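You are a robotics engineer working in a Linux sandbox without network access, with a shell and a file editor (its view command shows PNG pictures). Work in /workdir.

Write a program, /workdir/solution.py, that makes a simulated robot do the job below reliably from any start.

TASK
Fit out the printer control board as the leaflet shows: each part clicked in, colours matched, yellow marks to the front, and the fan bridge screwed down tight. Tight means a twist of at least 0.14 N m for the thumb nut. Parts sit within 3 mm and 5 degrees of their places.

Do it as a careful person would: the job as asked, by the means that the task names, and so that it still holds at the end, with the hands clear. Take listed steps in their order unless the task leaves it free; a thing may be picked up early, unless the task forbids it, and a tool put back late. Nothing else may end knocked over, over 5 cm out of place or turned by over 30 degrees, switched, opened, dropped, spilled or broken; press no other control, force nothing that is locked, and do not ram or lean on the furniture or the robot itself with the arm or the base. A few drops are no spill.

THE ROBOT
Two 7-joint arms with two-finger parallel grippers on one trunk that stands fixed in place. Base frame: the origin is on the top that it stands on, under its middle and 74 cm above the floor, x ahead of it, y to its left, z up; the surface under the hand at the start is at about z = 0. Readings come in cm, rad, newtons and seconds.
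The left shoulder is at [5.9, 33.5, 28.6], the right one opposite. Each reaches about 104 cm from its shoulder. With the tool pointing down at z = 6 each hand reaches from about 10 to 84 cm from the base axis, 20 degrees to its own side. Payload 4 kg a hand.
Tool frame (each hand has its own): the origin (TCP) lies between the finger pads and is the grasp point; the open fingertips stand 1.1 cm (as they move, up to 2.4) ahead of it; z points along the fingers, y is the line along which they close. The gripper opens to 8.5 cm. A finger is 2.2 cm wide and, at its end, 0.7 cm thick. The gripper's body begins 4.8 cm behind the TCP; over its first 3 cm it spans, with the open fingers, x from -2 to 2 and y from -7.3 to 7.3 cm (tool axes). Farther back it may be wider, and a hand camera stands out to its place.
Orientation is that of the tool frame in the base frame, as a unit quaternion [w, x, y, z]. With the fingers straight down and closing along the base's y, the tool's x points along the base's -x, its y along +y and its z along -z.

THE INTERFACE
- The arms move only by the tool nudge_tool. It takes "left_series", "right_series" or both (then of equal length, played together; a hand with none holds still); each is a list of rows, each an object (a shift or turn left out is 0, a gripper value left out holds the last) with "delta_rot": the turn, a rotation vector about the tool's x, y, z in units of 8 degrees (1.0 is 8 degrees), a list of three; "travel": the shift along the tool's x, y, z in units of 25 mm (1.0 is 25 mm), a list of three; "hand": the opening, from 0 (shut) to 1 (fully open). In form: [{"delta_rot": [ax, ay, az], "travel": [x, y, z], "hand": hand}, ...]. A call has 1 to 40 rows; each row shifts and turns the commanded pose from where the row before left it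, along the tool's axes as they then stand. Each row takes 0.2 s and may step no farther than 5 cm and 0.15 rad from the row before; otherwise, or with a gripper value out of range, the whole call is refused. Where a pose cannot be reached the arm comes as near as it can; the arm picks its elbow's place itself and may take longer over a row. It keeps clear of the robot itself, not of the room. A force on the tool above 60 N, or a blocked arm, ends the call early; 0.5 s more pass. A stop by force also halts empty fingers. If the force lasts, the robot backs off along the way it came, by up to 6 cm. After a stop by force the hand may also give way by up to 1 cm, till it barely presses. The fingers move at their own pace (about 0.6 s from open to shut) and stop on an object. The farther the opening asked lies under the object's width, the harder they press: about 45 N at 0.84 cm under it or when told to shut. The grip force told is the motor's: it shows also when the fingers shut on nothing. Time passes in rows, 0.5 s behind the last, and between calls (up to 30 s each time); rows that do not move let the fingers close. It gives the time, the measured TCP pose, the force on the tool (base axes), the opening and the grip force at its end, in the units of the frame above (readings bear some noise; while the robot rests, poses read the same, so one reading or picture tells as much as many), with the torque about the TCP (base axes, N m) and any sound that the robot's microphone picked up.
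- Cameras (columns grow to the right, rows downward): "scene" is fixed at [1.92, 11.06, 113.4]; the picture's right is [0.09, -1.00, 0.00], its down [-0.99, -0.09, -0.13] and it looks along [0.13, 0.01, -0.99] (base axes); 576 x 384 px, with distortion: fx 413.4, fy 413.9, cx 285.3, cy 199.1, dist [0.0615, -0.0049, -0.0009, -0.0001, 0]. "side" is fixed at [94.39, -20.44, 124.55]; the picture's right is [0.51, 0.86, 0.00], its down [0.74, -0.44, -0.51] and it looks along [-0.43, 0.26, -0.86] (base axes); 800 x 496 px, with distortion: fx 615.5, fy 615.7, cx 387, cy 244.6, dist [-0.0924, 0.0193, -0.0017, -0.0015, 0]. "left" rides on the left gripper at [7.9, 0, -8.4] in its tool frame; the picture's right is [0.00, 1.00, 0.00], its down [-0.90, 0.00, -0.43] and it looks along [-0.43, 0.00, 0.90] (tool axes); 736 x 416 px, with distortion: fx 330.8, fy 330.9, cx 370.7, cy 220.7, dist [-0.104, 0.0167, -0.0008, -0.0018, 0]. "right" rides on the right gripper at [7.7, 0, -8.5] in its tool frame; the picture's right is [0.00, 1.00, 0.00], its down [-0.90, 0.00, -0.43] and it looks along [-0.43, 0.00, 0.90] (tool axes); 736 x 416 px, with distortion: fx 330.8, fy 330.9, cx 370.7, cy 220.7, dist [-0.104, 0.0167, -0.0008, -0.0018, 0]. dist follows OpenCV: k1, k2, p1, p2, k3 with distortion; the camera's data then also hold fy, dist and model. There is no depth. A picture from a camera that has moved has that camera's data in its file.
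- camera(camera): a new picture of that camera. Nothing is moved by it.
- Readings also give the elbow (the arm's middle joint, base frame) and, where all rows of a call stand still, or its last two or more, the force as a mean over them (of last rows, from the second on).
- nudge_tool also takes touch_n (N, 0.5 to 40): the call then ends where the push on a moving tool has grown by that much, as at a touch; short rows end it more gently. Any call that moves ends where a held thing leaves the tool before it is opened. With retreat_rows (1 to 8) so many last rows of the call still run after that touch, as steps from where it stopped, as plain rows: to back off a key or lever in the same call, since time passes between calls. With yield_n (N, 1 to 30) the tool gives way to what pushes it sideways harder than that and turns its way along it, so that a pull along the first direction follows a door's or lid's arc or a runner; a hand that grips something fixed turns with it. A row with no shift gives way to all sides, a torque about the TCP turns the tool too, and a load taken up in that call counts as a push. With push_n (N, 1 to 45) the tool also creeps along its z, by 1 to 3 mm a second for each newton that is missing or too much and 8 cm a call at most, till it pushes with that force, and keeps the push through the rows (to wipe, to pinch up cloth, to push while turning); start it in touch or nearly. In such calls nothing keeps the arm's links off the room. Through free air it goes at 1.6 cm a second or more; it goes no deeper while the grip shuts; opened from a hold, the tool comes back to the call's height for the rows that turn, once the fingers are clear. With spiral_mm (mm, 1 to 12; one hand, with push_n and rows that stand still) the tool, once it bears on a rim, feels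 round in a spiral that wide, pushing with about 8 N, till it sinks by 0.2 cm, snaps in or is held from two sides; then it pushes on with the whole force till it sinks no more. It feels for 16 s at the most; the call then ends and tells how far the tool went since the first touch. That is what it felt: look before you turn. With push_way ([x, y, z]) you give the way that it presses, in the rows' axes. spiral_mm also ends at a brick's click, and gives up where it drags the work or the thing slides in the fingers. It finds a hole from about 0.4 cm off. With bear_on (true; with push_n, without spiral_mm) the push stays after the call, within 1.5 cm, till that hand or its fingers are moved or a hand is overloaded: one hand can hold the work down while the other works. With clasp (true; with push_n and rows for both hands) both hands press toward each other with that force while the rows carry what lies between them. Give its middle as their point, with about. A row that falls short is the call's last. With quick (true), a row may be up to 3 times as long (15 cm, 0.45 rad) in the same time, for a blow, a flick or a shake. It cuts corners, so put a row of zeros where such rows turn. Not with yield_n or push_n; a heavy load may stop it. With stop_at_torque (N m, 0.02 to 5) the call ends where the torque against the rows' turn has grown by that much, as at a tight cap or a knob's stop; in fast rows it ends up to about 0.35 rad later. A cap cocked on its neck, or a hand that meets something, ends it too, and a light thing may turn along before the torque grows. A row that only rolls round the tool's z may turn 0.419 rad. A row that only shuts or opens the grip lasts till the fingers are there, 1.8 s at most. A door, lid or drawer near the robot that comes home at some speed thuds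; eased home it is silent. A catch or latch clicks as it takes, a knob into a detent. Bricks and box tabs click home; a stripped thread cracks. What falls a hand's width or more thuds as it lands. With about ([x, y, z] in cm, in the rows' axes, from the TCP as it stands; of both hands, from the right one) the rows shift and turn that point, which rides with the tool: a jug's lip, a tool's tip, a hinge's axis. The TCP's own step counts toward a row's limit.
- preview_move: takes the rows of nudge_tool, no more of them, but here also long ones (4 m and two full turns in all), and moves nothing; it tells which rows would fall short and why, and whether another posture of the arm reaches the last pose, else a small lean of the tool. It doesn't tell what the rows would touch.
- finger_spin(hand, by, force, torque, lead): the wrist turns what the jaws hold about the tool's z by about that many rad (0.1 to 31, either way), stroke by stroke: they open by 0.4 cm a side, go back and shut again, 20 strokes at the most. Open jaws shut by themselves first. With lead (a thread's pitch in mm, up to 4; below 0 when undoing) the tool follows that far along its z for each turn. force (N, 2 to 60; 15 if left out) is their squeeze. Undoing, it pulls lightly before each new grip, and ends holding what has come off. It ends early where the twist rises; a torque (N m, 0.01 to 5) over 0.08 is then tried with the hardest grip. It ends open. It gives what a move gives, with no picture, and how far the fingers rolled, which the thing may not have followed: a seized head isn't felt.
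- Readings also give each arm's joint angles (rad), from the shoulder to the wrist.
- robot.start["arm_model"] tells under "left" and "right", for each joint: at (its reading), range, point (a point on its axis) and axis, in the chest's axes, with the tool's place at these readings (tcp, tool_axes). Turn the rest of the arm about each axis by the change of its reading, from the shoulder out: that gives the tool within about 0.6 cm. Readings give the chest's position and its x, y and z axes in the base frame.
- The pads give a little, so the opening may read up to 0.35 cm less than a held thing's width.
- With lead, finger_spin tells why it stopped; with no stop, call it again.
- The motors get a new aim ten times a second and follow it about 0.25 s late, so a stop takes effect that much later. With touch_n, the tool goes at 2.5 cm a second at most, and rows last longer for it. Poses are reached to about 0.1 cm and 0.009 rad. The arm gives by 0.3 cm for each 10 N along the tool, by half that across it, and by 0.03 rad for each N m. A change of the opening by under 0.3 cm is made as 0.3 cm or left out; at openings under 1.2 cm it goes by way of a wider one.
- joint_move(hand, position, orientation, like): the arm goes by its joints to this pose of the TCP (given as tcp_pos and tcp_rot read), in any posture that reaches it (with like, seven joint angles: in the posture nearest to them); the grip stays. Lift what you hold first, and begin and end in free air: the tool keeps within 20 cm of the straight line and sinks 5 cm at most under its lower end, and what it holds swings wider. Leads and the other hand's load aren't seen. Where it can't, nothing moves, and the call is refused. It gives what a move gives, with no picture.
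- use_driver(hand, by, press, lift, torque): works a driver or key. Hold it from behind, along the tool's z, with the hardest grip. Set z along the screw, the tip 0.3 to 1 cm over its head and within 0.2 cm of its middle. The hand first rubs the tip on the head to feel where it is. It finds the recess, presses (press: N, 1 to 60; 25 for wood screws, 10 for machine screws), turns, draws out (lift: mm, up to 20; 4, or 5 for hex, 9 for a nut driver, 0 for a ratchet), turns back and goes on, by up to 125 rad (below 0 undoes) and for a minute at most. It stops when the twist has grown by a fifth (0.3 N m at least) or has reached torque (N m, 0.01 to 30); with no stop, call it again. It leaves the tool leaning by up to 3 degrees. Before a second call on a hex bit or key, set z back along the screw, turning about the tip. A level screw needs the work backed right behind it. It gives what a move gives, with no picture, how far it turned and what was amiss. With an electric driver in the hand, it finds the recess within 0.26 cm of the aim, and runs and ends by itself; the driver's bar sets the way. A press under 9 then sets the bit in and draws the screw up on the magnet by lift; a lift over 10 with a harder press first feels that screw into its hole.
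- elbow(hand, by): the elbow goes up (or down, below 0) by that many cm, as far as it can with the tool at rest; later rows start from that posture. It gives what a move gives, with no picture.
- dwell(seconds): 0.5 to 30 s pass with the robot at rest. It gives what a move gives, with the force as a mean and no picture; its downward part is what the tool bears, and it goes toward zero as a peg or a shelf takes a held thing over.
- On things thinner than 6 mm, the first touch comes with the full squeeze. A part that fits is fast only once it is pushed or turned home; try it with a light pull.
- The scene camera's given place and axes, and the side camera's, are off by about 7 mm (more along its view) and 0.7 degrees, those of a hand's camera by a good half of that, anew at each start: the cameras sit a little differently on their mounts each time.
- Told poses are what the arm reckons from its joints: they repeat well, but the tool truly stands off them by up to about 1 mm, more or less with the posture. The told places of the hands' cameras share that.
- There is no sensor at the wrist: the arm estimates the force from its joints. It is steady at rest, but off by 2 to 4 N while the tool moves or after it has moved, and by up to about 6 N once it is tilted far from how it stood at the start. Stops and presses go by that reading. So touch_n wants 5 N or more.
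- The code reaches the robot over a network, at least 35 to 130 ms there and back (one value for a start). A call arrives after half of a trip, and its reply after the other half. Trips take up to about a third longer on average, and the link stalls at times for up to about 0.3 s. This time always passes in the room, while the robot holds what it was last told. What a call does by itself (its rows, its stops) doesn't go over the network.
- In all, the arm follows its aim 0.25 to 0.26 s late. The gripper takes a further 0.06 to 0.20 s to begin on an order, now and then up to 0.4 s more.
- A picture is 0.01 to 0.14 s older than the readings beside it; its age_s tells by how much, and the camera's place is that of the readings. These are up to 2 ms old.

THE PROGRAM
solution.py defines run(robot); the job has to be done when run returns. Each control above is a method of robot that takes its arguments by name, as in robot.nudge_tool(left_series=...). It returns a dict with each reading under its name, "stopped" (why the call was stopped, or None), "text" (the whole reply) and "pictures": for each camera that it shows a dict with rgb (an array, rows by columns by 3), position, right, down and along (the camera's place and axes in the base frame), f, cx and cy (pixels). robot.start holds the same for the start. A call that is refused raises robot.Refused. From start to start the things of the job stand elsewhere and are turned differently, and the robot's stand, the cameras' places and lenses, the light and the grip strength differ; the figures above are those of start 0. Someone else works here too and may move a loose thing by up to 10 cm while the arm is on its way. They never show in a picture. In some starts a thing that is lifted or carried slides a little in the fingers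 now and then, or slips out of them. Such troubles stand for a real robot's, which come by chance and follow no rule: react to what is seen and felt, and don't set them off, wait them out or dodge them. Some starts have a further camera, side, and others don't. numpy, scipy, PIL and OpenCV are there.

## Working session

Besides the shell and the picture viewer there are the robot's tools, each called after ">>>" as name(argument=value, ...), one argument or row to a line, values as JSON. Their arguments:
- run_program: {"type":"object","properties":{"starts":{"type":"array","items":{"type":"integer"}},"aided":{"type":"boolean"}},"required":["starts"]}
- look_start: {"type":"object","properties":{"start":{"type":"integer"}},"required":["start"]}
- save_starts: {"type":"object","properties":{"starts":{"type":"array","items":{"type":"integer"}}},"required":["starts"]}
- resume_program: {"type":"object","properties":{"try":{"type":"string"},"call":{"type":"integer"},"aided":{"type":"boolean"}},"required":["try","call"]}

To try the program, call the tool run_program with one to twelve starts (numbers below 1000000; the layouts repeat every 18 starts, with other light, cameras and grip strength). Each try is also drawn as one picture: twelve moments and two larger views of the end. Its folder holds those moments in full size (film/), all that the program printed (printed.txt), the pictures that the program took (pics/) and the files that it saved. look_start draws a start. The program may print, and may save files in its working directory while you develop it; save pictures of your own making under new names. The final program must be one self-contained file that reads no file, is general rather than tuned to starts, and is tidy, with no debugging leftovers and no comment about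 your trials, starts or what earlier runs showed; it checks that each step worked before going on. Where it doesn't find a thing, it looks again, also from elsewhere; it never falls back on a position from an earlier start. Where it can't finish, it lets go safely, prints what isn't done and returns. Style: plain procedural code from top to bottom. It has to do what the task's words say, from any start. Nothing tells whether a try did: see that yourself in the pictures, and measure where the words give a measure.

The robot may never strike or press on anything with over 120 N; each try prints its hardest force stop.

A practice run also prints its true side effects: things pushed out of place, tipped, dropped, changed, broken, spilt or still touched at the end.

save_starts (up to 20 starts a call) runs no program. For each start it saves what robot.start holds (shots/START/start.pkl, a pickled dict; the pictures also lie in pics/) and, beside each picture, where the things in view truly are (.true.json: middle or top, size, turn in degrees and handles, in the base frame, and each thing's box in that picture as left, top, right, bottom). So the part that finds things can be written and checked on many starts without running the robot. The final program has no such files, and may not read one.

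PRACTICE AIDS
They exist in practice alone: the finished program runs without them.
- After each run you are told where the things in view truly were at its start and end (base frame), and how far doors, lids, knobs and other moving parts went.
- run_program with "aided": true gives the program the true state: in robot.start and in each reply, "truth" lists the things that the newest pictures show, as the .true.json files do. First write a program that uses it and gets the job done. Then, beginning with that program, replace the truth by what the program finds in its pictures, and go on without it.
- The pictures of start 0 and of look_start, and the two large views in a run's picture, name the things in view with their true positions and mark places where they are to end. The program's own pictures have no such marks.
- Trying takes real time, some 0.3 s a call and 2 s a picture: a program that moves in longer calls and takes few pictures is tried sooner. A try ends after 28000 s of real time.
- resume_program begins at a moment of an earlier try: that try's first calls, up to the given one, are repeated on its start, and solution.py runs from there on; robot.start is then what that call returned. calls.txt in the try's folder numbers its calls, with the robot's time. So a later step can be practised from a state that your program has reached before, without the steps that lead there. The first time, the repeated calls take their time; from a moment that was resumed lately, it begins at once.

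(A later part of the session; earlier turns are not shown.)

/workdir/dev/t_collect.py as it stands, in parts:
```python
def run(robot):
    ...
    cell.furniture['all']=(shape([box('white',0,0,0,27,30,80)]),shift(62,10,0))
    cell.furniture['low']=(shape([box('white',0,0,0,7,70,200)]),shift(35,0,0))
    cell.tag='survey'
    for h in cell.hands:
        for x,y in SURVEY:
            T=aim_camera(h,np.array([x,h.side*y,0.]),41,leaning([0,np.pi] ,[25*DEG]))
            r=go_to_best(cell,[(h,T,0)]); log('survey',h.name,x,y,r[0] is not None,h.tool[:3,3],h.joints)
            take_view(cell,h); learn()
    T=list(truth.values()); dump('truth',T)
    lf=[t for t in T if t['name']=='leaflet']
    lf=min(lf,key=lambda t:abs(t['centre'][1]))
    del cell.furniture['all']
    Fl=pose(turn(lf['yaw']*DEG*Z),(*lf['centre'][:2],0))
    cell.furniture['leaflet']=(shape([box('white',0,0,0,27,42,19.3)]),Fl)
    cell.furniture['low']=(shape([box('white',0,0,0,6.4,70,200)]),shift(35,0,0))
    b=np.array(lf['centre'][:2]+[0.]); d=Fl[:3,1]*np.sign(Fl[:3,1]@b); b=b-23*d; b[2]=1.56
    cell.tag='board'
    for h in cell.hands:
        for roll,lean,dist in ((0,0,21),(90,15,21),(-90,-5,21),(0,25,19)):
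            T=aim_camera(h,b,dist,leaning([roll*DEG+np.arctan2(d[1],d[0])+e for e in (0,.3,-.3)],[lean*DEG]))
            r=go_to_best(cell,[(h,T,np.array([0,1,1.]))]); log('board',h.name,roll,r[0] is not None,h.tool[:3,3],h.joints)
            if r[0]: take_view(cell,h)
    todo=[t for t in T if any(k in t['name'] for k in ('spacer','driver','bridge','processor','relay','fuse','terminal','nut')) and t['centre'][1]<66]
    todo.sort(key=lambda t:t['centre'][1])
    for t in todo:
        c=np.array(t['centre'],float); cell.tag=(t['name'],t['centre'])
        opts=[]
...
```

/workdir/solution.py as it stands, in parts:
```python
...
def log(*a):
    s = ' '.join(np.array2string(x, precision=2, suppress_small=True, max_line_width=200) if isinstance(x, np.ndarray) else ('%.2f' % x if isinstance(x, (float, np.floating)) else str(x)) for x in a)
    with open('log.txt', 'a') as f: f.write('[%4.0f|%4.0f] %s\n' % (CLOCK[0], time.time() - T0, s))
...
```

>>> run_program(
  starts=[36,37,38,39],
  aided=true,
)

```text
start 36: the program crashed; ended at 79 s after 55 calls; force stops 0; side effects: none; picture: runs/007_start36/film.png
truly, at the start (base frame, cm): orange spacer middle [9.9, -9.0, 1.7], turned -46.0 degrees; orange spacer middle [35.5, -29.7, 1.7], turned -54.0 degrees; fan bridge middle [51.7, -19.7, 1.0], turned -174.0 degrees; purple stepper driver middle [28.7, 39.9, 0.7], turned -85.0 degrees; red stepper driver middle [22.5, 31.4, 0.7], turned 31.0 degrees; blue stepper driver middle [23.6, 53.4, 0.7], turned 174.0 degrees; white stepper driver middle [42.2, 58.7, 0.7], turned 171.0 degrees; processor module middle [43.0, 34.4, 0.7], turned 71.0 degrees; black relay middle [19.3, 37.4, 0.8], turned 89.0 degrees; red fuse middle [41.2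, -5.7, 0.2], turned -112.0 degrees; blue fuse middle [24.1, 10.4, 0.2], turned -107.0 degrees; green terminal block middle [20.1, -7.3, 0.7], turned -75.0 degrees; orange terminal block middle [21.4, 4.9, 0.7], turned 142.0 degrees; thumb nut middle [28.1, -19.1, 1.3], turned -165.0 degrees; thumb nut middle [12.1, -16.1, 0.7], turned 65.0 degrees; leaflet middle [58.5, 14.9, 13.3], turned -89.0 degrees
truly, at the end (base frame, cm): orange spacer middle [9.9, -9.0, 1.7], turned -46.0 degrees; orange spacer middle [35.5, -29.7, 1.7], turned -54.0 degrees; fan bridge middle [51.7, -19.7, 1.0], turned -174.0 degrees; purple stepper driver middle [28.7, 39.9, 0.7], turned -85.0 degrees; red stepper driver middle [22.5, 31.4, 0.7], turned 31.0 degrees; blue stepper driver middle [23.6, 53.4, 0.7], turned 174.0 degrees; white stepper driver middle [42.2, 58.7, 0.7], turned 171.0 degrees; processor module middle [43.0, 34.4, 0.7], turned 71.0 degrees; black relay middle [19.3, 37.4, 0.8], turned 89.0 degrees; red fuse middle [41.2, -5.7, 0.2], turned -112.0 degrees; blue fuse middle [24.1, 10.4, 0.2], turned -107.0 degrees; green terminal block middle [20.1, -7.3, 0.7], turned -75.0 degrees; orange terminal block middle [21.4, 4.9, 0.7], turned 142.0 degrees; thumb nut middle [28.1, -19.1, 1.3], turned -165.0 degrees; thumb nut middle [12.1, -16.1, 0.7], turned 65.0 degrees; leaflet middle [58.5, 14.9, 13.3], turned -89.0 degrees
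Traceback (most recent call last):
  File "solution.py", line 790, in run
    todo=[t for t in T if any(k in t['name'] for k in ('spacer','driver','bridge','processor','relay','fuse','terminal','nut')) and t['centre'][1]<66]
                          ~~~^^^^^^^^^^^^^^^^^^^^^^^^^^^^^^^^^^^^^^^^^^^^^^^^^^^^^^^^^^^^^^^^^^^^^^^^^^^^^^^^^^^^^^^^^^^^^^^^^^
  File "solution.py", line 790, in <genexpr>
    todo=[t for t in T if any(k in t['name'] for k in ('spacer','driver','bridge','processor','relay','fuse','terminal','nut')) and t['centre'][1]<66]
                                   ~^^^^^^^^
IndexError: only integers, slices (`:`), ellipsis (`...`), numpy.newaxis (`None`) and integer or boolean arrays are valid indices

start 37: the program crashed; ended at 80 s after 52 calls; force stops 0; side effects: none; picture: runs/007_start37/film.png
truly, at the start (base frame, cm): orange spacer middle [44.8, -7.9, 1.7], turned -157.0 degrees; orange spacer middle [9.1, 6.8, 1.7], turned 77.0 degrees; fan bridge middle [34.6, -12.0, 2.1], turned -72.0 degrees; purple stepper driver middle [17.3, 33.9, 0.7], turned 122.0 degrees; red stepper driver middle [18.8, 50.7, 0.7], turned -106.0 degrees; blue stepper driver middle [9.3, 26.3, 0.7], turned 9.0 degrees; white stepper driver middle [25.2, 43.2, 0.7], turned 51.0 degrees; processor module middle [18.2, 39.4, 0.7], turned 166.0 degrees; black relay middle [10.9, 43.8, 0.8], turned -69.0 degrees; red fuse middle [7.9, 19.7, 0.2], turned -27.0 degrees; blue fuse middle [32.7, 1.5, 0.2], turned 127.0 degrees; green terminal block middle [1.7, -10.8, 0.7], turned -144.0 degrees; orange terminal block middle [11.4, -16.0, 0.7], turned -21.0 degrees; thumb nut middle [15.5, 24.8, 0.7], turned -176.0 degrees; thumb nut middle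 [37.8, 13.5, 0.7], turned -145.0 degrees; bridge rest middle [34.6, -12.0, 0.7], turned -72.0 degrees
truly, at the end (base frame, cm): orange spacer middle [44.8, -7.9, 1.7], turned -157.0 degrees; orange spacer middle [9.1, 6.8, 1.7], turned 77.0 degrees; fan bridge middle [34.6, -12.0, 2.1], turned -72.0 degrees; purple stepper driver middle [17.3, 33.9, 0.7], turned 122.0 degrees; red stepper driver middle [18.8, 50.7, 0.7], turned -106.0 degrees; blue stepper driver middle [9.3, 26.3, 0.7], turned 9.0 degrees; white stepper driver middle [25.2, 43.2, 0.7], turned 51.0 degrees; processor module middle [18.2, 39.4, 0.7], turned 166.0 degrees; black relay middle [10.9, 43.8, 0.8], turned -69.0 degrees; red fuse middle [7.9, 19.7, 0.2], turned -27.0 degrees; blue fuse middle [32.7, 1.5, 0.2], turned 127.0 degrees; green terminal block middle [1.7, -10.8, 0.7], turned -144.0 degrees; orange terminal block middle [11.4, -16.0, 0.7], turned -21.0 degrees; thumb nut middle [15.5, 24.8, 0.7], turned -176.0 degrees; thumb nut middle [37.8, 13.5, 0.7], turned -145.0 degrees; leaflet middle [51.9, 24.4, 13.3], turned -88.0 degrees
Traceback (most recent call last):
  File "solution.py", line 790, in run
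    todo=[t for t in T if any(k in t['name'] for k in ('spacer','driver','bridge','processor','relay','fuse','terminal','nut')) and t['centre'][1]<66]
                          ~~~^^^^^^^^^^^^^^^^^^^^^^^^^^^^^^^^^^^^^^^^^^^^^^^^^^^^^^^^^^^^^^^^^^^^^^^^^^^^^^^^^^^^^^^^^^^^^^^^^^
  File "solution.py", line 790, in <genexpr>
    todo=[t for t in T if any(k in t['name'] for k in ('spacer','driver','bridge','processor','relay','fuse','terminal','nut')) and t['centre'][1]<66]
                                   ~^^^^^^^^
IndexError: only integers, slices (`:`), ellipsis (`...`), numpy.newaxis (`None`) and integer or boolean arrays are valid indices

start 38: the program crashed; ended at 68 s after 50 calls; force stops 0; side effects: none; picture: runs/007_start38/film.png
truly, at the start (base frame, cm): orange spacer middle [37.9, -24.3, 1.7], turned -50.0 degrees; orange spacer middle [14.2, 4.3, 1.7], turned -60.0 degrees; fan bridge middle [43.3, -14.0, 2.1], turned -90.0 degrees; purple stepper driver middle [25.0, 39.3, 0.7], turned 156.0 degrees; red stepper driver middle [21.3, 62.8, 0.7], turned 81.0 degrees; blue stepper driver middle [21.3, 25.8, 0.7], turned -153.0 degrees; white stepper driver middle [26.1, 31.3, 0.7], turned 20.0 degrees; processor module middle [45.7, 12.1, 0.7], turned 114.0 degrees; black relay middle [20.6, 6.1, 0.8], turned 157.0 degrees; red fuse middle [37.8, -18.1, 0.5], turned -86.0 degrees; blue fuse middle [22.7, 21.5, 0.2], turned 34.0 degrees; green terminal block middle [44.2, -1.2, 0.7], turned 90.0 degrees; orange terminal block middle [53.4, -14.3, 0.7], turned 147.0 degrees; thumb nut middle [18.7, -24.1, 0.7], turned 130.0 degrees; thumb nut middle [16.1, -5.4, 0.7], turned 65.0 degrees; bridge rest middle [43.3, -14.0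, 0.7], turned -90.0 degrees
truly, at the end (base frame, cm): orange spacer middle [37.9, -24.3, 1.7], turned -50.0 degrees; orange spacer middle [14.2, 4.3, 1.7], turned -60.0 degrees; fan bridge middle [43.3, -14.0, 2.1], turned -90.0 degrees; purple stepper driver middle [25.0, 39.3, 0.7], turned 156.0 degrees; red stepper driver middle [21.3, 62.8, 0.7], turned 81.0 degrees; blue stepper driver middle [21.3, 25.8, 0.7], turned -153.0 degrees; white stepper driver middle [26.1, 31.3, 0.7], turned 20.0 degrees; processor module middle [45.7, 12.1, 0.7], turned 114.0 degrees; black relay middle [20.6, 6.1, 0.8], turned 157.0 degrees; red fuse middle [37.8, -18.1, 0.5], turned -86.0 degrees; blue fuse middle [22.7, 21.5, 0.2], turned 34.0 degrees; green terminal block middle [44.2, -1.2, 0.7], turned 90.0 degrees; orange terminal block middle [53.4, -14.3, 0.7], turned 147.0 degrees; thumb nut middle [18.7, -24.1, 0.7], turned 130.0 degrees; thumb nut middle [16.1, -5.4, 0.7], turned 65.0 degrees; leaflet middle [62.3, 11.9, 13.3], turned -90.0 degrees
Traceback (most recent call last):
  File "solution.py", line 790, in run
    todo=[t for t in T if any(k in t['name'] for k in ('spacer','driver','bridge','processor','relay','fuse','terminal','nut')) and t['centre'][1]<66]
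                          ~~~^^^^^^^^^^^^^^^^^^^^^^^^^^^^^^^^^^^^^^^^^^^^^^^^^^^^^^^^^^^^^^^^^^^^^^^^^^^^^^^^^^^^^^^^^^^^^^^^^^
  File "solution.py", line 790, in <genexpr>
    todo=[t for t in T if any(k in t['name'] for k in ('spacer','driver','bridge','processor','relay','fuse','terminal','nut')) and t['centre'][1]<66]
                                   ~^^^^^^^^
IndexError: only integers, slices (`:`), ellipsis (`...`), numpy.newaxis (`None`) and integer or boolean arrays are valid indices

start 39: the program crashed; ended at 60 s after 50 calls; force stops 0; side effects: none; picture: runs/007_start39/film.png
truly, at the start (base frame, cm): orange spacer middle [31.8, -41.1, 2.3], turned -57.0 degrees; orange spacer middle [39.7, -21.8, 1.7], turned -37.0 degrees; fan bridge middle [49.0, -39.3, 1.0], turned 152.0 degrees; purple stepper driver middle [52.2, 20.4, 0.7], turned -5.0 degrees; red stepper driver middle [14.7, 35.0, 0.7], turned -9.0 degrees; blue stepper driver middle [33.4, 16.2, 0.7], turned -177.0 degrees; white stepper driver middle [30.0, 30.2, 0.7], turned -70.0 degrees; processor module middle [29.1, 22.0, 0.7], turned -73.0 degrees; black relay middle [11.6, 14.9, 0.8], turned 148.0 degrees; red fuse middle [21.2, -12.7, 0.2], turned 131.0 degrees; blue fuse middle [22.8, -16.1, 0.2], turned -48.0 degrees; green terminal block middle [44.7, -7.7, 0.7], turned 112.0 degrees; orange terminal block middle [43.7, -20.4, 0.7], turned 95.0 degrees; thumb nut middle [24.9, -7.7, 0.7], turned 99.0 degrees; thumb nut middle [43.4, -2.3, 0.8], turned -110.0 degrees; leaflet middle [61.4, -5.1, 13.3], turned -94.0 degrees
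truly, at the end (base frame, cm): orange spacer middle [31.8, -41.1, 2.3], turned -57.0 degrees; orange spacer middle [39.7, -21.8, 1.7], turned -37.0 degrees; fan bridge middle [49.0, -39.3, 1.0], turned 152.0 degrees; purple stepper driver middle [52.2, 20.4, 0.7], turned -5.0 degrees; red stepper driver middle [14.7, 35.0, 0.7], turned -9.0 degrees; blue stepper driver middle [33.4, 16.2, 0.7], turned -177.0 degrees; white stepper driver middle [30.0, 30.2, 0.7], turned -70.0 degrees; processor module middle [29.1, 22.0, 0.7], turned -73.0 degrees; black relay middle [11.6, 14.9, 0.8], turned 148.0 degrees; red fuse middle [21.2, -12.7, 0.2], turned 131.0 degrees; blue fuse middle [22.8, -16.1, 0.2], turned -48.0 degrees; green terminal block middle [44.7, -7.7, 0.7], turned 112.0 degrees; orange terminal block middle [43.7, -20.4, 0.7], turned 95.0 degrees; thumb nut middle [24.9, -7.7, 0.7], turned 99.0 degrees; thumb nut middle [43.4, -2.3, 0.8], turned -110.0 degrees; leaflet middle [61.4, -5.1, 13.3], turned -94.0 degrees
Traceback (most recent call last):
  File "solution.py", line 790, in run
    todo=[t for t in T if any(k in t['name'] for k in ('spacer','driver','bridge','processor','relay','fuse','terminal','nut')) and t['centre'][1]<66]
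                          ~~~^^^^^^^^^^^^^^^^^^^^^^^^^^^^^^^^^^^^^^^^^^^^^^^^^^^^^^^^^^^^^^^^^^^^^^^^^^^^^^^^^^^^^^^^^^^^^^^^^^
  File "solution.py", line 790, in <genexpr>
    todo=[t for t in T if any(k in t['name'] for k in ('spacer','driver','bridge','processor','relay','fuse','terminal','nut')) and t['centre'][1]<66]
                                   ~^^^^^^^^
IndexError: only integers, slices (`:`), ellipsis (`...`), numpy.newaxis (`None`) and integer or boolean arrays are valid indices
```

```bash
cd /workdir; cat runs/007_start36/log.txt | cut -c1-200; tail -n 3 runs/007_start3[789]/log.txt | cut -c1-200; stat -c '%w %y %n' runs/007_start3*/log.txt; df -h /workdir | tail -1
```

```text
[   9|   7] survey left 38 16 True [34.94 16.03 30.12] [ 0.5  -0.14 -0.27  2.1   0.34  0.89 -0.95]
[  11|  10] survey left 13 16 True [ 9.99 16.21 30.17] [ 0.65 -0.5  -0.83  2.16  0.08  1.27 -1.45]
[  17|  16] survey left 16 52 True [18.95 51.92 30.03] [-0.48  0.08  0.16  1.9   0.25  1.52 -2.56]
[  19|  20] survey left 46 50 True [49.1  49.81 30.12] [-0.23  0.7   0.14  0.95  0.06  1.91 -2.77]
[  21|  23] survey left 36 36 True [39.04 35.9  30.09] [ 0.    0.4   0.1   1.48 -0.    1.71 -3.04]
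[  23|  26] survey right 38 16 True [ 41.01 -16.02  30.08] [ 0.38  0.51  0.08  1.3  -0.18  1.76  2.84]
[  25|  29] survey right 13 16 True [ 16.03 -16.13  30.05] [ 0.54 -0.   -0.09  1.98 -0.25  1.52  2.57]
[  32|  35] survey right 16 52 True [ 12.93 -51.93  30.25] [-0.59 -0.48  0.82  2.19 -0.09  1.2   1.4 ]
[  34|  38] survey right 46 50 True [ 42.95 -49.88  30.11] [-0.29  0.    0.32  1.98 -0.33  0.83  0.8 ]
[  36|  41] survey right 36 36 True [ 32.76 -35.9   30.03] [-0.28 -0.4  -0.03  2.27 -0.16  0.84  0.33]
[  46|  51] board left 0 True [34.16 14.37 12.04] [-0.28  0.84 -1.38  2.11  0.98  1.09  1.51]
[  50|  55] board left 90 True [35.6  15.96 12.1 ] [-0.52  0.64 -1.16  2.21  0.66  0.6   0.5 ]
[  55|  61] board left -90 True [35.34 16.7  11.91] [ 0.34  0.34 -0.12  2.18 -0.07  0.58 -1.98]
[  55|  63] board left 0 False [35.34 16.7  11.91] [ 0.34  0.34 -0.12  2.18 -0.07  0.58 -1.98]
[  64|  71] board right 0 True [34.12 14.4  12.17] [ 0.79  0.79 -0.45  1.38  0.37  1.05  1.85]
[  73|  80] board right 90 True [35.58 16.   12.04] [ 1.37  1.04  0.74  0.96 -0.45  1.52 -2.35]
[  79|  86] board right -90 True [35.31 16.71 11.94] [ 1.05  0.85 -0.02  1.16  0.06  1.21  0.51]
[  79|  88] board right 0 False [35.31 16.71 11.94] [ 1.05  0.85 -0.02  1.16  0.06  1.21  0.51]
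==> runs/007_start37/log.txt <==
[  75|  79] board right 90 True [28.37 25.02 12.04] [ 1.41  1.12  0.47  0.66 -0.25  1.61 -2.37]
[  80|  85] board right -90 True [28.87 25.84 11.84] [ 1.18  1.   -0.1   0.85  0.12  1.38  0.34]
[  80|  87] board right 0 False [28.87 25.84 11.84] [ 1.18  1.   -0.1   0.85  0.12  1.38  0.34]

==> runs/007_start38/log.txt <==
[  62|  70] board right 90 True [39.34 13.29 12.12] [ 1.17  0.96  0.38  0.99 -0.16  1.43 -2.45]
[  68|  76] board right -90 True [39.33 14.16 11.89] [ 0.8   0.9  -0.4   1.15  0.37  1.24  0.37]
[  68|  78] board right 0 False [39.33 14.16 11.89] [ 0.8   0.9  -0.4   1.15  0.37  1.24  0.37]

==> runs/007_start39/log.txt <==
[  55|  63] board right 90 True [38.99 -2.23 12.19] [ 0.23  1.09 -1.27  1.48  0.96  1.59  2.78]
[  60|  69] board right -90 True [38.62 -1.22 12.04] [ 0.39  0.71 -0.67  1.66  0.54  1.04  0.24]
[  60|  71] board right 0 False [38.62 -1.22 12.04] [ 0.39  0.71 -0.67  1.66  0.54  1.04  0.24]
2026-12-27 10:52:43.938082743 +0000 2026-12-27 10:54:05.478085553 +0000 runs/007_start36/log.txt
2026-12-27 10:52:44.654082768 +0000 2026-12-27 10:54:04.594085523 +0000 runs/007_start37/log.txt
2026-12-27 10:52:39.242082581 +0000 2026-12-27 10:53:54.722085182 +0000 runs/007_start38/log.txt
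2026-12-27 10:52:40.930154898 +0000 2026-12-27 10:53:49.446085001 +0000 runs/007_start39/log.txt
/dev/vda        252G  1.8G   80G   3% /
```

```bash
cd /workdir/dev; sed -i "s/todo=\[t for t in T if/todo=[t for t in truth.values() if/; s/T=list(truth.values()); dump('truth',T)/T=list(truth.values()); dump('truth',T)/; s/(0,25,19))/(0,-15,19))/" t_collect.py; cat > build.py <<'E'
import glob,sys,re
def source(debug=True,upto='99'):
    out=[]
    for f in sorted(glob.glob('/workdir/dev/src/*.py')):
        n=f.split('/')[-1]
        if n[:2]>upto: continue
        if 'dbg' in n and not debug: continue
        for l in open(f):
            if '#DBG' in l and not debug: continue
            out.append(l)
    return ''.join(out)
WRAP='''
_run = run
def run(robot):
    try: _run(robot)
    except Exception:
        import traceback; log(traceback.format_exc()); print('CRASH', traceback.format_exc().splitlines()[-1][:150])
    log('cpu', time.process_time())
'''
if __name__=='__main__':
    a=sys.argv[1:]
    s=source('final' not in a)
    for x in a:
        if x.endswith('.py'): s+='\n'+open(x).read()
    if 'final' not in a: s+=WRAP
    open('/workdir/solution.py','w').write(s)
    compile(s,'solution.py','exec'); print(len(s.splitlines()),'lines')
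E
python3 build.py t_collect.py; rm -rf ../runs/007*; (for i in $(seq 1 40); do sleep 15; free -m | sed -n 2p; uptime; ps aux | grep robot_link | grep -v grep | wc -l; done > /tmp/mon.txt &) 
```

```text
810 lines
```

>>> run_program(
  starts=[36,37,38,39,40,41,42,43,44,45,46,47],
  aided=true,
)

```text
start 36: the program ran to its end; ended at 154 s after 136 calls; force stops 0; side effects: none; picture: runs/008_start36/film.png
truly, at the start (base frame, cm): orange spacer middle [9.9, -9.0, 1.7], turned -46.0 degrees; orange spacer middle [35.5, -29.7, 1.7], turned -54.0 degrees; fan bridge middle [51.7, -19.7, 1.0], turned -174.0 degrees; purple stepper driver middle [28.7, 39.9, 0.7], turned -85.0 degrees; red stepper driver middle [22.5, 31.4, 0.7], turned 31.0 degrees; blue stepper driver middle [23.6, 53.4, 0.7], turned 174.0 degrees; white stepper driver middle [42.2, 58.7, 0.7], turned 171.0 degrees; processor module middle [43.0, 34.4, 0.7], turned 71.0 degrees; black relay middle [19.3, 37.4, 0.8], turned 89.0 degrees; red fuse middle [41.2, -5.7, 0.2], turned -112.0 degrees; blue fuse middle [24.1, 10.4, 0.2], turned -107.0 degrees; green terminal block middle [20.1, -7.3, 0.7], turned -75.0 degrees; orange terminal block middle [21.4, 4.9, 0.7], turned 142.0 degrees; thumb nut middle [28.1, -19.1, 1.3], turned -165.0 degrees; thumb nut middle [12.1, -16.1, 0.7], turned 65.0 degrees; leaflet middle [58.5, 14.9, 13.3], turned -89.0 degrees
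truly, at the end (base frame, cm): orange spacer middle [9.9, -9.0, 1.7], turned -46.0 degrees; orange spacer middle [35.5, -29.7, 1.7], turned -54.0 degrees; fan bridge middle [51.7, -19.7, 1.0], turned -174.0 degrees; purple stepper driver middle [28.7, 39.9, 0.7], turned -85.0 degrees; red stepper driver middle [22.5, 31.4, 0.7], turned 31.0 degrees; blue stepper driver middle [23.6, 53.4, 0.7], turned 174.0 degrees; white stepper driver middle [42.2, 58.7, 0.7], turned 171.0 degrees; processor module middle [43.0, 34.4, 0.7], turned 71.0 degrees; black relay middle [19.3, 37.4, 0.8], turned 89.0 degrees; red fuse middle [41.2, -5.7, 0.2], turned -112.0 degrees; blue fuse middle [24.1, 10.4, 0.2], turned -107.0 degrees; green terminal block middle [20.1, -7.3, 0.7], turned -75.0 degrees; orange terminal block middle [21.4, 4.9, 0.7], turned 142.0 degrees; thumb nut middle [28.1, -19.1, 1.3], turned -165.0 degrees; thumb nut middle [12.1, -16.1, 0.7], turned 65.0 degrees; cone insert middle [43.3, 69.5, 2.2], turned 90.0 degrees

start 37: the program ran to its end; ended at 163 s after 114 calls; force stops 0; side effects: none; picture: runs/008_start37/film.png
truly, at the start (base frame, cm): orange spacer middle [44.8, -7.9, 1.7], turned -157.0 degrees; orange spacer middle [9.1, 6.8, 1.7], turned 77.0 degrees; fan bridge middle [34.6, -12.0, 2.1], turned -72.0 degrees; purple stepper driver middle [17.3, 33.9, 0.7], turned 122.0 degrees; red stepper driver middle [18.8, 50.7, 0.7], turned -106.0 degrees; blue stepper driver middle [9.3, 26.3, 0.7], turned 9.0 degrees; white stepper driver middle [25.2, 43.2, 0.7], turned 51.0 degrees; processor module middle [18.2, 39.4, 0.7], turned 166.0 degrees; black relay middle [10.9, 43.8, 0.8], turned -69.0 degrees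; red fuse middle [7.9, 19.7, 0.2], turned -27.0 degrees; blue fuse middle [32.7, 1.5, 0.2], turned 127.0 degrees; green terminal block middle [1.7, -10.8, 0.7], turned -144.0 degrees; orange terminal block middle [11.4, -16.0, 0.7], turned -21.0 degrees; thumb nut middle [15.5, 24.8, 0.7], turned -176.0 degrees; thumb nut middle [37.8, 13.5, 0.7], turned -145.0 degrees; bridge rest middle [34.6, -12.0, 0.7], turned -72.0 degrees
truly, at the end (base frame, cm): orange spacer middle [44.8, -7.9, 1.7], turned -157.0 degrees; fan bridge middle [34.6, -12.0, 2.1], turned -72.0 degrees; purple stepper driver middle [17.3, 33.9, 0.7], turned 122.0 degrees; red stepper driver middle [18.8, 50.7, 0.7], turned -106.0 degrees; white stepper driver middle [25.2, 43.2, 0.7], turned 51.0 degrees; processor module middle [18.2, 39.4, 0.7], turned 166.0 degrees; black relay middle [10.9, 43.8, 0.8], turned -69.0 degrees; blue fuse middle [32.7, 1.5, 0.2], turned 127.0 degrees; green terminal block middle [1.7, -10.8, 0.7], turned -144.0 degrees; orange terminal block middle [11.4, -16.0, 0.7], turned -21.0 degrees; thumb nut middle [15.5, 24.8, 0.7], turned -176.0 degrees; thumb nut middle [37.8, 13.5, 0.7], turned -145.0 degrees; cone insert middle [33.3, 74.5, 2.2], turned 90.0 degrees; bridge rest middle [34.6, -12.0, 0.7], turned -72.0 degrees

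start 38: the program ran to its end; ended at 133 s after 132 calls; force stops 0; side effects: none; picture: runs/008_start38/film.png
truly, at the start (base frame, cm): orange spacer middle [37.9, -24.3, 1.7], turned -50.0 degrees; orange spacer middle [14.2, 4.3, 1.7], turned -60.0 degrees; fan bridge middle [43.3, -14.0, 2.1], turned -90.0 degrees; purple stepper driver middle [25.0, 39.3, 0.7], turned 156.0 degrees; red stepper driver middle [21.3, 62.8, 0.7], turned 81.0 degrees; blue stepper driver middle [21.3, 25.8, 0.7], turned -153.0 degrees; white stepper driver middle [26.1, 31.3, 0.7], turned 20.0 degrees; processor module middle [45.7, 12.1, 0.7], turned 114.0 degrees; black relay middle [20.6, 6.1, 0.8], turned 157.0 degrees; red fuse middle [37.8, -18.1, 0.5], turned -86.0 degrees; blue fuse middle [22.7, 21.5, 0.2], turned 34.0 degrees; green terminal block middle [44.2, -1.2, 0.7], turned 90.0 degrees; orange terminal block middle [53.4, -14.3, 0.7], turned 147.0 degrees; thumb nut middle [18.7, -24.1, 0.7], turned 130.0 degrees; thumb nut middle [16.1, -5.4, 0.7], turned 65.0 degrees; bridge rest middle [43.3, -14.0, 0.7], turned -90.0 degrees
truly, at the end (base frame, cm): orange spacer middle [37.9, -24.3, 1.7], turned -50.0 degrees; orange spacer middle [14.2, 4.3, 1.7], turned -60.0 degrees; fan bridge middle [43.3, -14.0, 2.1], turned -90.0 degrees; purple stepper driver middle [25.0, 39.3, 0.7], turned 156.0 degrees; red stepper driver middle [21.3, 62.8, 0.7], turned 81.0 degrees; blue stepper driver middle [21.3, 25.8, 0.7], turned -153.0 degrees; white stepper driver middle [26.1, 31.3, 0.7], turned 20.0 degrees; processor module middle [45.7, 12.1, 0.7], turned 114.0 degrees; black relay middle [20.6, 6.1, 0.8], turned 157.0 degrees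; red fuse middle [37.8, -18.1, 0.5], turned -86.0 degrees; blue fuse middle [22.7, 21.5, 0.2], turned 34.0 degrees; green terminal block middle [44.2, -1.2, 0.7], turned 90.0 degrees; orange terminal block middle [53.4, -14.3, 0.7], turned 147.0 degrees; thumb nut middle [18.7, -24.1, 0.7], turned 130.0 degrees; thumb nut middle [16.1, -5.4, 0.7], turned 65.0 degrees; cone insert middle [34.8, 69.5, 2.2], turned 90.0 degrees

start 39: the program ran to its end; ended at 110 s after 114 calls; force stops 0; side effects: none; picture: runs/008_start39/film.png
truly, at the start (base frame, cm): orange spacer middle [31.8, -41.1, 2.3], turned -57.0 degrees; orange spacer middle [39.7, -21.8, 1.7], turned -37.0 degrees; fan bridge middle [49.0, -39.3, 1.0], turned 152.0 degrees; purple stepper driver middle [52.2, 20.4, 0.7], turned -5.0 degrees; red stepper driver middle [14.7, 35.0, 0.7], turned -9.0 degrees; blue stepper driver middle [33.4, 16.2, 0.7], turned -177.0 degrees; white stepper driver middle [30.0, 30.2, 0.7], turned -70.0 degrees; processor module middle [29.1, 22.0, 0.7], turned -73.0 degrees; black relay middle [11.6, 14.9, 0.8], turned 148.0 degrees; red fuse middle [21.2, -12.7, 0.2], turned 131.0 degrees; blue fuse middle [22.8, -16.1, 0.2], turned -48.0 degrees; green terminal block middle [44.7, -7.7, 0.7], turned 112.0 degrees; orange terminal block middle [43.7, -20.4, 0.7], turned 95.0 degrees; thumb nut middle [24.9, -7.7, 0.7], turned 99.0 degrees; thumb nut middle [43.4, -2.3, 0.8], turned -110.0 degrees; leaflet middle [61.4, -5.1, 13.3], turned -94.0 degrees
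truly, at the end (base frame, cm): orange spacer middle [31.8, -41.1, 2.3], turned -57.0 degrees; orange spacer middle [39.7, -21.8, 1.7], turned -37.0 degrees; fan bridge middle [49.0, -39.3, 1.0], turned 152.0 degrees; purple stepper driver middle [52.2, 20.4, 0.7], turned -5.0 degrees; red stepper driver middle [14.7, 35.0, 0.7], turned -9.0 degrees; blue stepper driver middle [33.4, 16.2, 0.7], turned -177.0 degrees; white stepper driver middle [30.0, 30.2, 0.7], turned -70.0 degrees; processor module middle [29.1, 22.0, 0.7], turned -73.0 degrees; black relay middle [11.6, 14.9, 0.8], turned 148.0 degrees; red fuse middle [21.2, -12.7, 0.2], turned 131.0 degrees; blue fuse middle [22.8, -16.1, 0.2], turned -48.0 degrees; green terminal block middle [44.7, -7.7, 0.7], turned 112.0 degrees; orange terminal block middle [43.7, -20.4, 0.7], turned 95.0 degrees; thumb nut middle [24.9, -7.7, 0.7], turned 99.0 degrees; thumb nut middle [43.4, -2.3, 0.8], turned -110.0 degrees; cone insert middle [34.8, 49.5, 2.2], turned 90.0 degrees

start 40: the program ran to its end; ended at 131 s after 120 calls; force stops 0; side effects: none; picture: runs/008_start40/film.png
truly, at the start (base frame, cm): orange spacer middle [41.0, -23.0, 1.7], turned -71.0 degrees; orange spacer middle [26.8, -9.9, 2.3], turned 105.0 degrees; fan bridge middle [40.3, -6.6, 2.1], turned -80.0 degrees; purple stepper driver middle [14.5, 28.9, 0.7], turned -88.0 degrees; red stepper driver middle [19.3, 46.5, 0.7], turned 111.0 degrees; blue stepper driver middle [25.6, 31.9, 0.7], turned -141.0 degrees; white stepper driver middle [15.8, 17.9, 0.7], turned -81.0 degrees; processor module middle [22.3, 38.6, 0.7], turned -124.0 degrees; black relay middle [40.7, 25.7, 0.8], turned 39.0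 degrees; red fuse middle [18.9, 13.9, 0.2], turned 100.0 degrees; blue fuse middle [43.2, 9.1, 0.2], turned -8.0 degrees; green terminal block middle [42.2, 16.4, 0.7], turned -125.0 degrees; orange terminal block middle [31.3, -1.7, 1.3], turned 23.0 degrees; thumb nut middle [15.1, -21.7, 0.7], turned -16.0 degrees; thumb nut middle [14.8, -3.2, 0.7], turned -80.0 degrees; bridge rest middle [40.3, -6.6, 0.7], turned -80.0 degrees
truly, at the end (base frame, cm): orange spacer middle [41.0, -23.0, 1.7], turned -71.0 degrees; orange spacer middle [26.8, -9.9, 2.3], turned 105.0 degrees; fan bridge middle [40.3, -6.6, 2.1], turned -80.0 degrees; purple stepper driver middle [14.5, 28.9, 0.7], turned -88.0 degrees; red stepper driver middle [19.3, 46.5, 0.7], turned 111.0 degrees; blue stepper driver middle [25.6, 31.9, 0.7], turned -141.0 degrees; white stepper driver middle [15.8, 17.9, 0.7], turned -81.0 degrees; processor module middle [22.3, 38.6, 0.7], turned -124.0 degrees; black relay middle [40.7, 25.7, 0.8], turned 39.0 degrees; red fuse middle [18.9, 13.9, 0.2], turned 100.0 degrees; blue fuse middle [43.2, 9.1, 0.2], turned -8.0 degrees; green terminal block middle [42.2, 16.4, 0.7], turned -125.0 degrees; orange terminal block middle [31.3, -1.7, 1.3], turned 23.0 degrees; thumb nut middle [15.1, -21.7, 0.7], turned -16.0 degrees; thumb nut middle [14.8, -3.2, 0.7], turned -80.0 degrees; cone insert middle [29.8, 74.5, 2.2], turned 90.0 degrees

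start 41: the program ran to its end; ended at 143 s after 142 calls; force stops 0; side effects: none; picture: runs/008_start41/film.png
truly, at the start (base frame, cm): orange spacer middle [28.1, -36.4, 1.7], turned -147.0 degrees; orange spacer middle [41.2, -41.5, 1.7], turned -133.0 degrees; fan bridge middle [49.7, -34.9, 1.6], turned 178.0 degrees; purple stepper driver middle [42.4, 24.3, 0.7], turned -143.0 degrees; red stepper driver middle [26.4, 26.1, 0.7], turned 19.0 degrees; blue stepper driver middle [17.0, 15.6, 0.7], turned 131.0 degrees; white stepper driver middle [46.2, 3.6, 0.7], turned -141.0 degrees; processor module middle [44.7, 30.6, 0.7], turned -79.0 degrees; black relay middle [15.2, 44.3, 0.8], turned -98.0 degrees; red fuse middle [47.5, -12.3, 0.2], turned -125.0 degrees; blue fuse middle [43.3, 13.0, 0.6], turned -90.0 degrees; green terminal block middle [32.8, -28.1, 1.3], turned 142.0 degrees; orange terminal block middle [24.6, 3.8, 0.7], turned 138.0 degrees; thumb nut middle [24.0, -37.9, 0.7], turned -179.0 degrees; thumb nut middle [20.2, -4.5, 0.7], turned 14.0 degrees; bridge rest middle [44.2, -27.6, 0.7], turned -101.0 degrees
truly, at the end (base frame, cm): orange spacer middle [28.1, -36.4, 1.7], turned -147.0 degrees; orange spacer middle [41.2, -41.5, 1.7], turned -133.0 degrees; fan bridge middle [49.7, -34.9, 1.6], turned 178.0 degrees; purple stepper driver middle [42.4, 24.3, 0.7], turned -143.0 degrees; red stepper driver middle [26.4, 26.1, 0.7], turned 19.0 degrees; blue stepper driver middle [17.0, 15.6, 0.7], turned 131.0 degrees; white stepper driver middle [46.2, 3.6, 0.7], turned -141.0 degrees; processor module middle [44.7, 30.6, 0.7], turned -79.0 degrees; black relay middle [15.2, 44.3, 0.8], turned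 -98.0 degrees; red fuse middle [47.5, -12.3, 0.2], turned -125.0 degrees; blue fuse middle [43.3, 13.0, 0.6], turned -90.0 degrees; green terminal block middle [32.8, -28.1, 1.3], turned 142.0 degrees; orange terminal block middle [24.6, 3.8, 0.7], turned 138.0 degrees; thumb nut middle [24.0, -37.9, 0.7], turned -179.0 degrees; thumb nut middle [20.2, -4.5, 0.7], turned 14.0 degrees; cone insert middle [34.8, 59.5, 2.2], turned 90.0 degrees

start 42: the program ran to its end; ended at 138 s after 124 calls; force stops 0; side effects: none; picture: runs/008_start42/film.png
truly, at the start (base frame, cm): orange spacer middle [19.9, -11.0, 1.7], turned -157.0 degrees; orange spacer middle [14.7, -29.4, 1.7], turned -127.0 degrees; fan bridge middle [49.0, -21.2, 0.7], turned -143.0 degrees; purple stepper driver middle [14.5, 18.9, 0.7], turned 115.0 degrees; red stepper driver middle [50.6, 38.4, 0.7], turned -37.0 degrees; blue stepper driver middle [28.0, 36.2, 0.7], turned 138.0 degrees; white stepper driver middle [26.7, 19.3, 0.7], turned 6.0 degrees; processor module middle [38.5, 31.8, 0.7], turned 75.0 degrees; black relay middle [27.4, 30.5, 0.8], turned -85.0 degrees; red fuse middle [17.3, 8.9, 0.2], turned 168.0 degrees; blue fuse middle [34.4, -27.7, 0.2], turned 16.0 degrees; green terminal block middle [42.7, -2.0, 0.7], turned -136.0 degrees; orange terminal block middle [12.0, -3.2, 0.7], turned -128.0 degrees; thumb nut middle [33.9, 1.7, 1.2], turned 80.0 degrees; thumb nut middle [45.2, 12.5, 0.7], turned 162.0 degrees; cone insert middle [43.3, 69.5, 2.2], turned 90.0 degrees
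truly, at the end (base frame, cm): orange spacer middle [19.9, -11.0, 1.7], turned -157.0 degrees; orange spacer middle [14.7, -29.4, 1.7], turned -127.0 degrees; fan bridge middle [49.0, -21.2, 0.7], turned -143.0 degrees; purple stepper driver middle [14.5, 18.9, 0.7], turned 115.0 degrees; red stepper driver middle [50.6, 38.4, 0.7], turned -37.0 degrees; blue stepper driver middle [28.0, 36.2, 0.7], turned 138.0 degrees; white stepper driver middle [26.7, 19.3, 0.7], turned 6.0 degrees; processor module middle [38.5, 31.8, 0.7], turned 75.0 degrees; black relay middle [27.4, 30.5, 0.8], turned -85.0 degrees; red fuse middle [17.3, 8.9, 0.2], turned 168.0 degrees; blue fuse middle [34.4, -27.7, 0.2], turned 16.0 degrees; green terminal block middle [42.7, -2.0, 0.7], turned -136.0 degrees; orange terminal block middle [12.0, -3.2, 0.7], turned -128.0 degrees; thumb nut middle [33.9, 1.7, 1.2], turned 80.0 degrees; thumb nut middle [45.2, 12.5, 0.7], turned 162.0 degrees; leaflet middle [59.1, 12.6, 13.3], turned -91.0 degrees

start 43: the program ran to its end; ended at 146 s after 140 calls; force stops 0; side effects: none; picture: runs/008_start43/film.png
truly, at the start (base frame, cm): orange spacer middle [44.4, -12.3, 1.7], turned 93.0 degrees; orange spacer middle [49.1, -19.0, 1.7], turned -167.0 degrees; fan bridge middle [46.3, -32.9, 1.7], turned -93.0 degrees; purple stepper driver middle [35.7, 26.7, 0.7], turned 116.0 degrees; red stepper driver middle [41.4, 29.3, 0.7], turned -54.0 degrees; blue stepper driver middle [40.9, 35.3, 0.7], turned -173.0 degrees; white stepper driver middle [17.3, 19.0, 0.7], turned -113.0 degrees; processor module middle [17.7, 28.3, 0.7], turned 10.0 degrees; black relay middle [28.3, 37.7, 0.8], turned 126.0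 degrees; red fuse middle [25.7, 9.4, 0.2], turned -39.0 degrees; blue fuse middle [20.9, -8.5, 0.2], turned -100.0 degrees; green terminal block middle [39.3, -12.5, 0.7], turned 63.0 degrees; orange terminal block middle [36.2, -28.8, 1.3], turned 135.0 degrees; thumb nut middle [13.8, -18.3, 0.7], turned 169.0 degrees; thumb nut middle [20.2, -4.1, 0.7], turned -86.0 degrees; leaflet middle [58.1, 12.5, 13.3], turned -92.0 degrees
truly, at the end (base frame, cm): orange spacer middle [44.4, -12.3, 1.7], turned 93.0 degrees; orange spacer middle [49.1, -19.0, 1.7], turned -167.0 degrees; fan bridge middle [46.3, -32.9, 1.7], turned -93.0 degrees; purple stepper driver middle [35.7, 26.7, 0.7], turned 116.0 degrees; red stepper driver middle [41.4, 29.3, 0.7], turned -54.0 degrees; blue stepper driver middle [40.9, 35.3, 0.7], turned -173.0 degrees; white stepper driver middle [17.3, 19.0, 0.7], turned -113.0 degrees; processor module middle [17.7, 28.3, 0.7], turned 10.0 degrees; black relay middle [28.3, 37.7, 0.8], turned 126.0 degrees; red fuse middle [25.7, 9.4, 0.2], turned -39.0 degrees; blue fuse middle [20.9, -8.5, 0.2], turned -100.0 degrees; green terminal block middle [39.3, -12.5, 0.7], turned 63.0 degrees; orange terminal block middle [36.2, -28.8, 1.3], turned 135.0 degrees; thumb nut middle [13.8, -18.3, 0.7], turned 169.0 degrees; thumb nut middle [20.2, -4.1, 0.7], turned -86.0 degrees; cone insert middle [34.8, 59.5, 2.2], turned 90.0 degrees

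start 44: the program ran to its end; ended at 29 s after 30 calls; force stops 0; side effects: none; picture: runs/008_start44/film.png
truly, at the start (base frame, cm): orange spacer middle [21.5, -2.6, 1.7], turned -66.0 degrees; orange spacer middle [20.2, -15.9, 1.7], turned 28.0 degrees; fan bridge middle [56.9, -28.4, 0.7], turned 98.0 degrees; purple stepper driver middle [30.2, 26.5, 0.7], turned 94.0 degrees; red stepper driver middle [36.0, 41.5, 0.7], turned 105.0 degrees; blue stepper driver middle [32.3, 21.8, 0.7], turned 94.0 degrees; white stepper driver middle [46.1, 29.4, 0.7], turned 157.0 degrees; processor module middle [24.1, 17.5, 0.7], turned 18.0 degrees; black relay middle [11.3, 9.4, 0.8], turned -77.0 degrees; red fuse middle [36.0, -18.9, 0.8], turned 56.0 degrees; blue fuse middle [42.9, 8.2, 0.9], turned 69.0 degrees; green terminal block middle [24.7, -11.3, 0.7], turned -179.0 degrees; orange terminal block middle [27.9, -18.6, 1.3], turned 130.0 degrees; thumb nut middle [21.5, 1.5, 0.7], turned 73.0 degrees; thumb nut middle [30.3, -26.6, 1.3], turned 176.0 degrees; bridge rest middle [49.0, -25.1, 0.7], turned -65.0 degrees
truly, at the end (base frame, cm): orange spacer middle [21.5, -2.6, 1.7], turned -66.0 degrees; orange spacer middle [20.2, -15.9, 1.7], turned 28.0 degrees; fan bridge middle [56.9, -28.4, 0.7], turned 98.0 degrees; purple stepper driver middle [30.2, 26.5, 0.7], turned 94.0 degrees; red stepper driver middle [36.0, 41.5, 0.7], turned 105.0 degrees; blue stepper driver middle [32.3, 21.8, 0.7], turned 94.0 degrees; white stepper driver middle [46.1, 29.4, 0.7], turned 157.0 degrees; processor module middle [24.1, 17.5, 0.7], turned 18.0 degrees; black relay middle [11.3, 9.4, 0.8], turned -77.0 degrees; red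 fuse middle [36.0, -18.9, 0.8], turned 56.0 degrees; blue fuse middle [42.9, 8.2, 0.9], turned 69.0 degrees; green terminal block middle [24.7, -11.3, 0.7], turned -179.0 degrees; orange terminal block middle [27.9, -18.6, 1.3], turned 130.0 degrees; thumb nut middle [21.5, 1.5, 0.7], turned 73.0 degrees; thumb nut middle [30.3, -26.6, 1.3], turned 176.0 degrees; white parts holder middle [31.8, -27.0, 0.9], turned -95.0 degrees
CRASH ValueError: min() iterable argument is empty

start 45: the program ran to its end; ended at 110 s after 118 calls; force stops 0; side effects: none; picture: runs/008_start45/film.png
truly, at the start (base frame, cm): orange spacer middle [20.7, -9.6, 1.7], turned 118.0 degrees; orange spacer middle [30.8, -32.5, 2.3], turned 5.0 degrees; fan bridge middle [48.4, -23.1, 1.5], turned 91.0 degrees; purple stepper driver middle [22.2, 18.3, 0.7], turned 142.0 degrees; red stepper driver middle [46.8, 0.9, 0.7], turned 10.0 degrees; blue stepper driver middle [19.4, 40.9, 0.7], turned 85.0 degrees; white stepper driver middle [42.8, 21.7, 0.7], turned -164.0 degrees; processor module middle [36.1, 39.3, 0.7], turned -24.0 degrees; black relay middle [41.1, 36.8, 0.8], turned 138.0 degrees; red fuse middle [23.2, 4.7, 0.2], turned 123.0 degrees; blue fuse middle [27.3, 8.6, 0.6], turned 90.0 degrees; green terminal block middle [28.4, -10.6, 0.7], turned 116.0 degrees; orange terminal block middle [13.7, -12.5, 0.7], turned -114.0 degrees; thumb nut middle [16.0, 5.7, 0.7], turned 49.0 degrees; thumb nut middle [16.5, -17.9, 0.7], turned 173.0 degrees; bridge rest middle [44.4, -18.1, 0.7], turned -93.0 degrees
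truly, at the end (base frame, cm): orange spacer middle [20.7, -9.6, 1.7], turned 118.0 degrees; orange spacer middle [30.8, -32.5, 2.3], turned 5.0 degrees; fan bridge middle [48.4, -23.1, 1.5], turned 91.0 degrees; purple stepper driver middle [22.2, 18.3, 0.7], turned 142.0 degrees; red stepper driver middle [46.8, 0.9, 0.7], turned 10.0 degrees; blue stepper driver middle [19.4, 40.9, 0.7], turned 85.0 degrees; white stepper driver middle [42.8, 21.7, 0.7], turned -164.0 degrees; processor module middle [36.1, 39.3, 0.7], turned -24.0 degrees; black relay middle [41.1, 36.8, 0.8], turned 138.0 degrees; red fuse middle [23.2, 4.7, 0.2], turned 123.0 degrees; blue fuse middle [27.3, 8.6, 0.6], turned 90.0 degrees; green terminal block middle [28.4, -10.6, 0.7], turned 116.0 degrees; orange terminal block middle [13.7, -12.5, 0.7], turned -114.0 degrees; thumb nut middle [16.0, 5.7, 0.7], turned 49.0 degrees; thumb nut middle [16.5, -17.9, 0.7], turned 173.0 degrees; cone insert middle [34.8, 59.5, 2.2], turned 90.0 degrees

start 46: the program ran to its end; ended at 131 s after 124 calls; force stops 0; side effects: none; picture: runs/008_start46/film.png
truly, at the start (base frame, cm): orange spacer middle [32.5, -41.0, 1.7], turned -131.0 degrees; orange spacer middle [26.7, -31.4, 2.3], turned -100.0 degrees; fan bridge middle [47.0, -33.2, 2.0], turned 60.0 degrees; purple stepper driver middle [34.9, 30.1, 0.7], turned 66.0 degrees; red stepper driver middle [29.8, 28.1, 0.7], turned -11.0 degrees; blue stepper driver middle [33.1, 43.4, 0.7], turned -67.0 degrees; white stepper driver middle [19.6, 12.8, 0.7], turned -40.0 degrees; processor module middle [54.8, 30.7, 0.7], turned 94.0 degrees; black relay middle [28.1, 49.4, 0.8], turned 105.0 degrees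; red fuse middle [22.8, 6.3, 0.2], turned -25.0 degrees; blue fuse middle [43.7, -10.5, 0.2], turned 80.0 degrees; green terminal block middle [16.0, 4.2, 0.7], turned -147.0 degrees; orange terminal block middle [46.1, 1.4, 0.7], turned -41.0 degrees; thumb nut middle [37.8, -8.4, 1.0], turned -133.0 degrees; thumb nut middle [19.8, -13.1, 0.7], turned 160.0 degrees; leaflet middle [61.1, 2.1, 13.3], turned -87.0 degrees
truly, at the end (base frame, cm): orange spacer middle [32.5, -41.0, 1.7], turned -131.0 degrees; orange spacer middle [26.7, -31.4, 2.3], turned -100.0 degrees; fan bridge middle [47.0, -33.2, 2.0], turned 60.0 degrees; purple stepper driver middle [34.9, 30.1, 0.7], turned 66.0 degrees; red stepper driver middle [29.8, 28.1, 0.7], turned -11.0 degrees; blue stepper driver middle [33.1, 43.4, 0.7], turned -67.0 degrees; white stepper driver middle [19.6, 12.8, 0.7], turned -40.0 degrees; processor module middle [54.8, 30.7, 0.7], turned 94.0 degrees; black relay middle [28.1, 49.4, 0.8], turned 105.0 degrees; red fuse middle [22.8, 6.3, 0.2], turned -25.0 degrees; blue fuse middle [43.7, -10.5, 0.2], turned 80.0 degrees; green terminal block middle [16.0, 4.2, 0.7], turned -147.0 degrees; orange terminal block middle [46.1, 1.4, 0.7], turned -41.0 degrees; thumb nut middle [37.8, -8.4, 1.0], turned -133.0 degrees; thumb nut middle [19.8, -13.1, 0.7], turned 160.0 degrees; cone insert middle [34.8, 59.5, 2.2], turned 90.0 degrees

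start 47: the program ran to its end; ended at 131 s after 128 calls; force stops 0; side effects: none; picture: runs/008_start47/film.png
truly, at the start (base frame, cm): orange spacer middle [36.4, -21.9, 1.7], turned 24.0 degrees; orange spacer middle [38.0, -40.3, 1.7], turned -15.0 degrees; fan bridge middle [43.5, -34.5, 2.1], turned -93.0 degrees; purple stepper driver middle [33.9, 10.5, 0.7], turned -71.0 degrees; red stepper driver middle [23.1, 17.8, 0.7], turned -74.0 degrees; blue stepper driver middle [29.1, 24.5, 0.7], turned 164.0 degrees; white stepper driver middle [45.0, 6.1, 0.7], turned 159.0 degrees; processor module middle [20.3, -1.7, 0.7], turned 15.0 degrees; black relay middle [46.8, -1.2, 0.8], turned 14.0 degrees; red fuse middle [44.3, -18.6, 0.2], turned 87.0 degrees; blue fuse middle [32.3, -39.8, 0.8], turned 38.0 degrees; green terminal block middle [33.3, -53.6, 0.7], turned -130.0 degrees; orange terminal block middle [23.1, -9.2, 0.7], turned 6.0 degrees; thumb nut middle [51.4, -32.5, 0.7], turned -118.0 degrees; thumb nut middle [21.3, -20.7, 0.7], turned -10.0 degrees; bridge rest middle [43.5, -34.5, 0.7], turned -93.0 degrees
truly, at the end (base frame, cm): orange spacer middle [36.4, -21.9, 1.7], turned 24.0 degrees; orange spacer middle [38.0, -40.3, 1.7], turned -15.0 degrees; fan bridge middle [43.5, -34.5, 2.1], turned -93.0 degrees; purple stepper driver middle [33.9, 10.5, 0.7], turned -71.0 degrees; red stepper driver middle [23.1, 17.8, 0.7], turned -74.0 degrees; blue stepper driver middle [29.1, 24.5, 0.7], turned 164.0 degrees; white stepper driver middle [45.0, 6.1, 0.7], turned 159.0 degrees; processor module middle [20.3, -1.7, 0.7], turned 15.0 degrees; black relay middle [46.8, -1.2, 0.8], turned 14.0 degrees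; red fuse middle [44.3, -18.6, 0.2], turned 87.0 degrees; blue fuse middle [32.3, -39.8, 0.8], turned 38.0 degrees; green terminal block middle [33.3, -53.6, 0.7], turned -130.0 degrees; orange terminal block middle [23.1, -9.2, 0.7], turned 6.0 degrees; thumb nut middle [51.4, -32.5, 0.7], turned -118.0 degrees; thumb nut middle [21.3, -20.7, 0.7], turned -10.0 degrees; cone insert middle [34.8, 49.5, 2.2], turned 90.0 degrees
```

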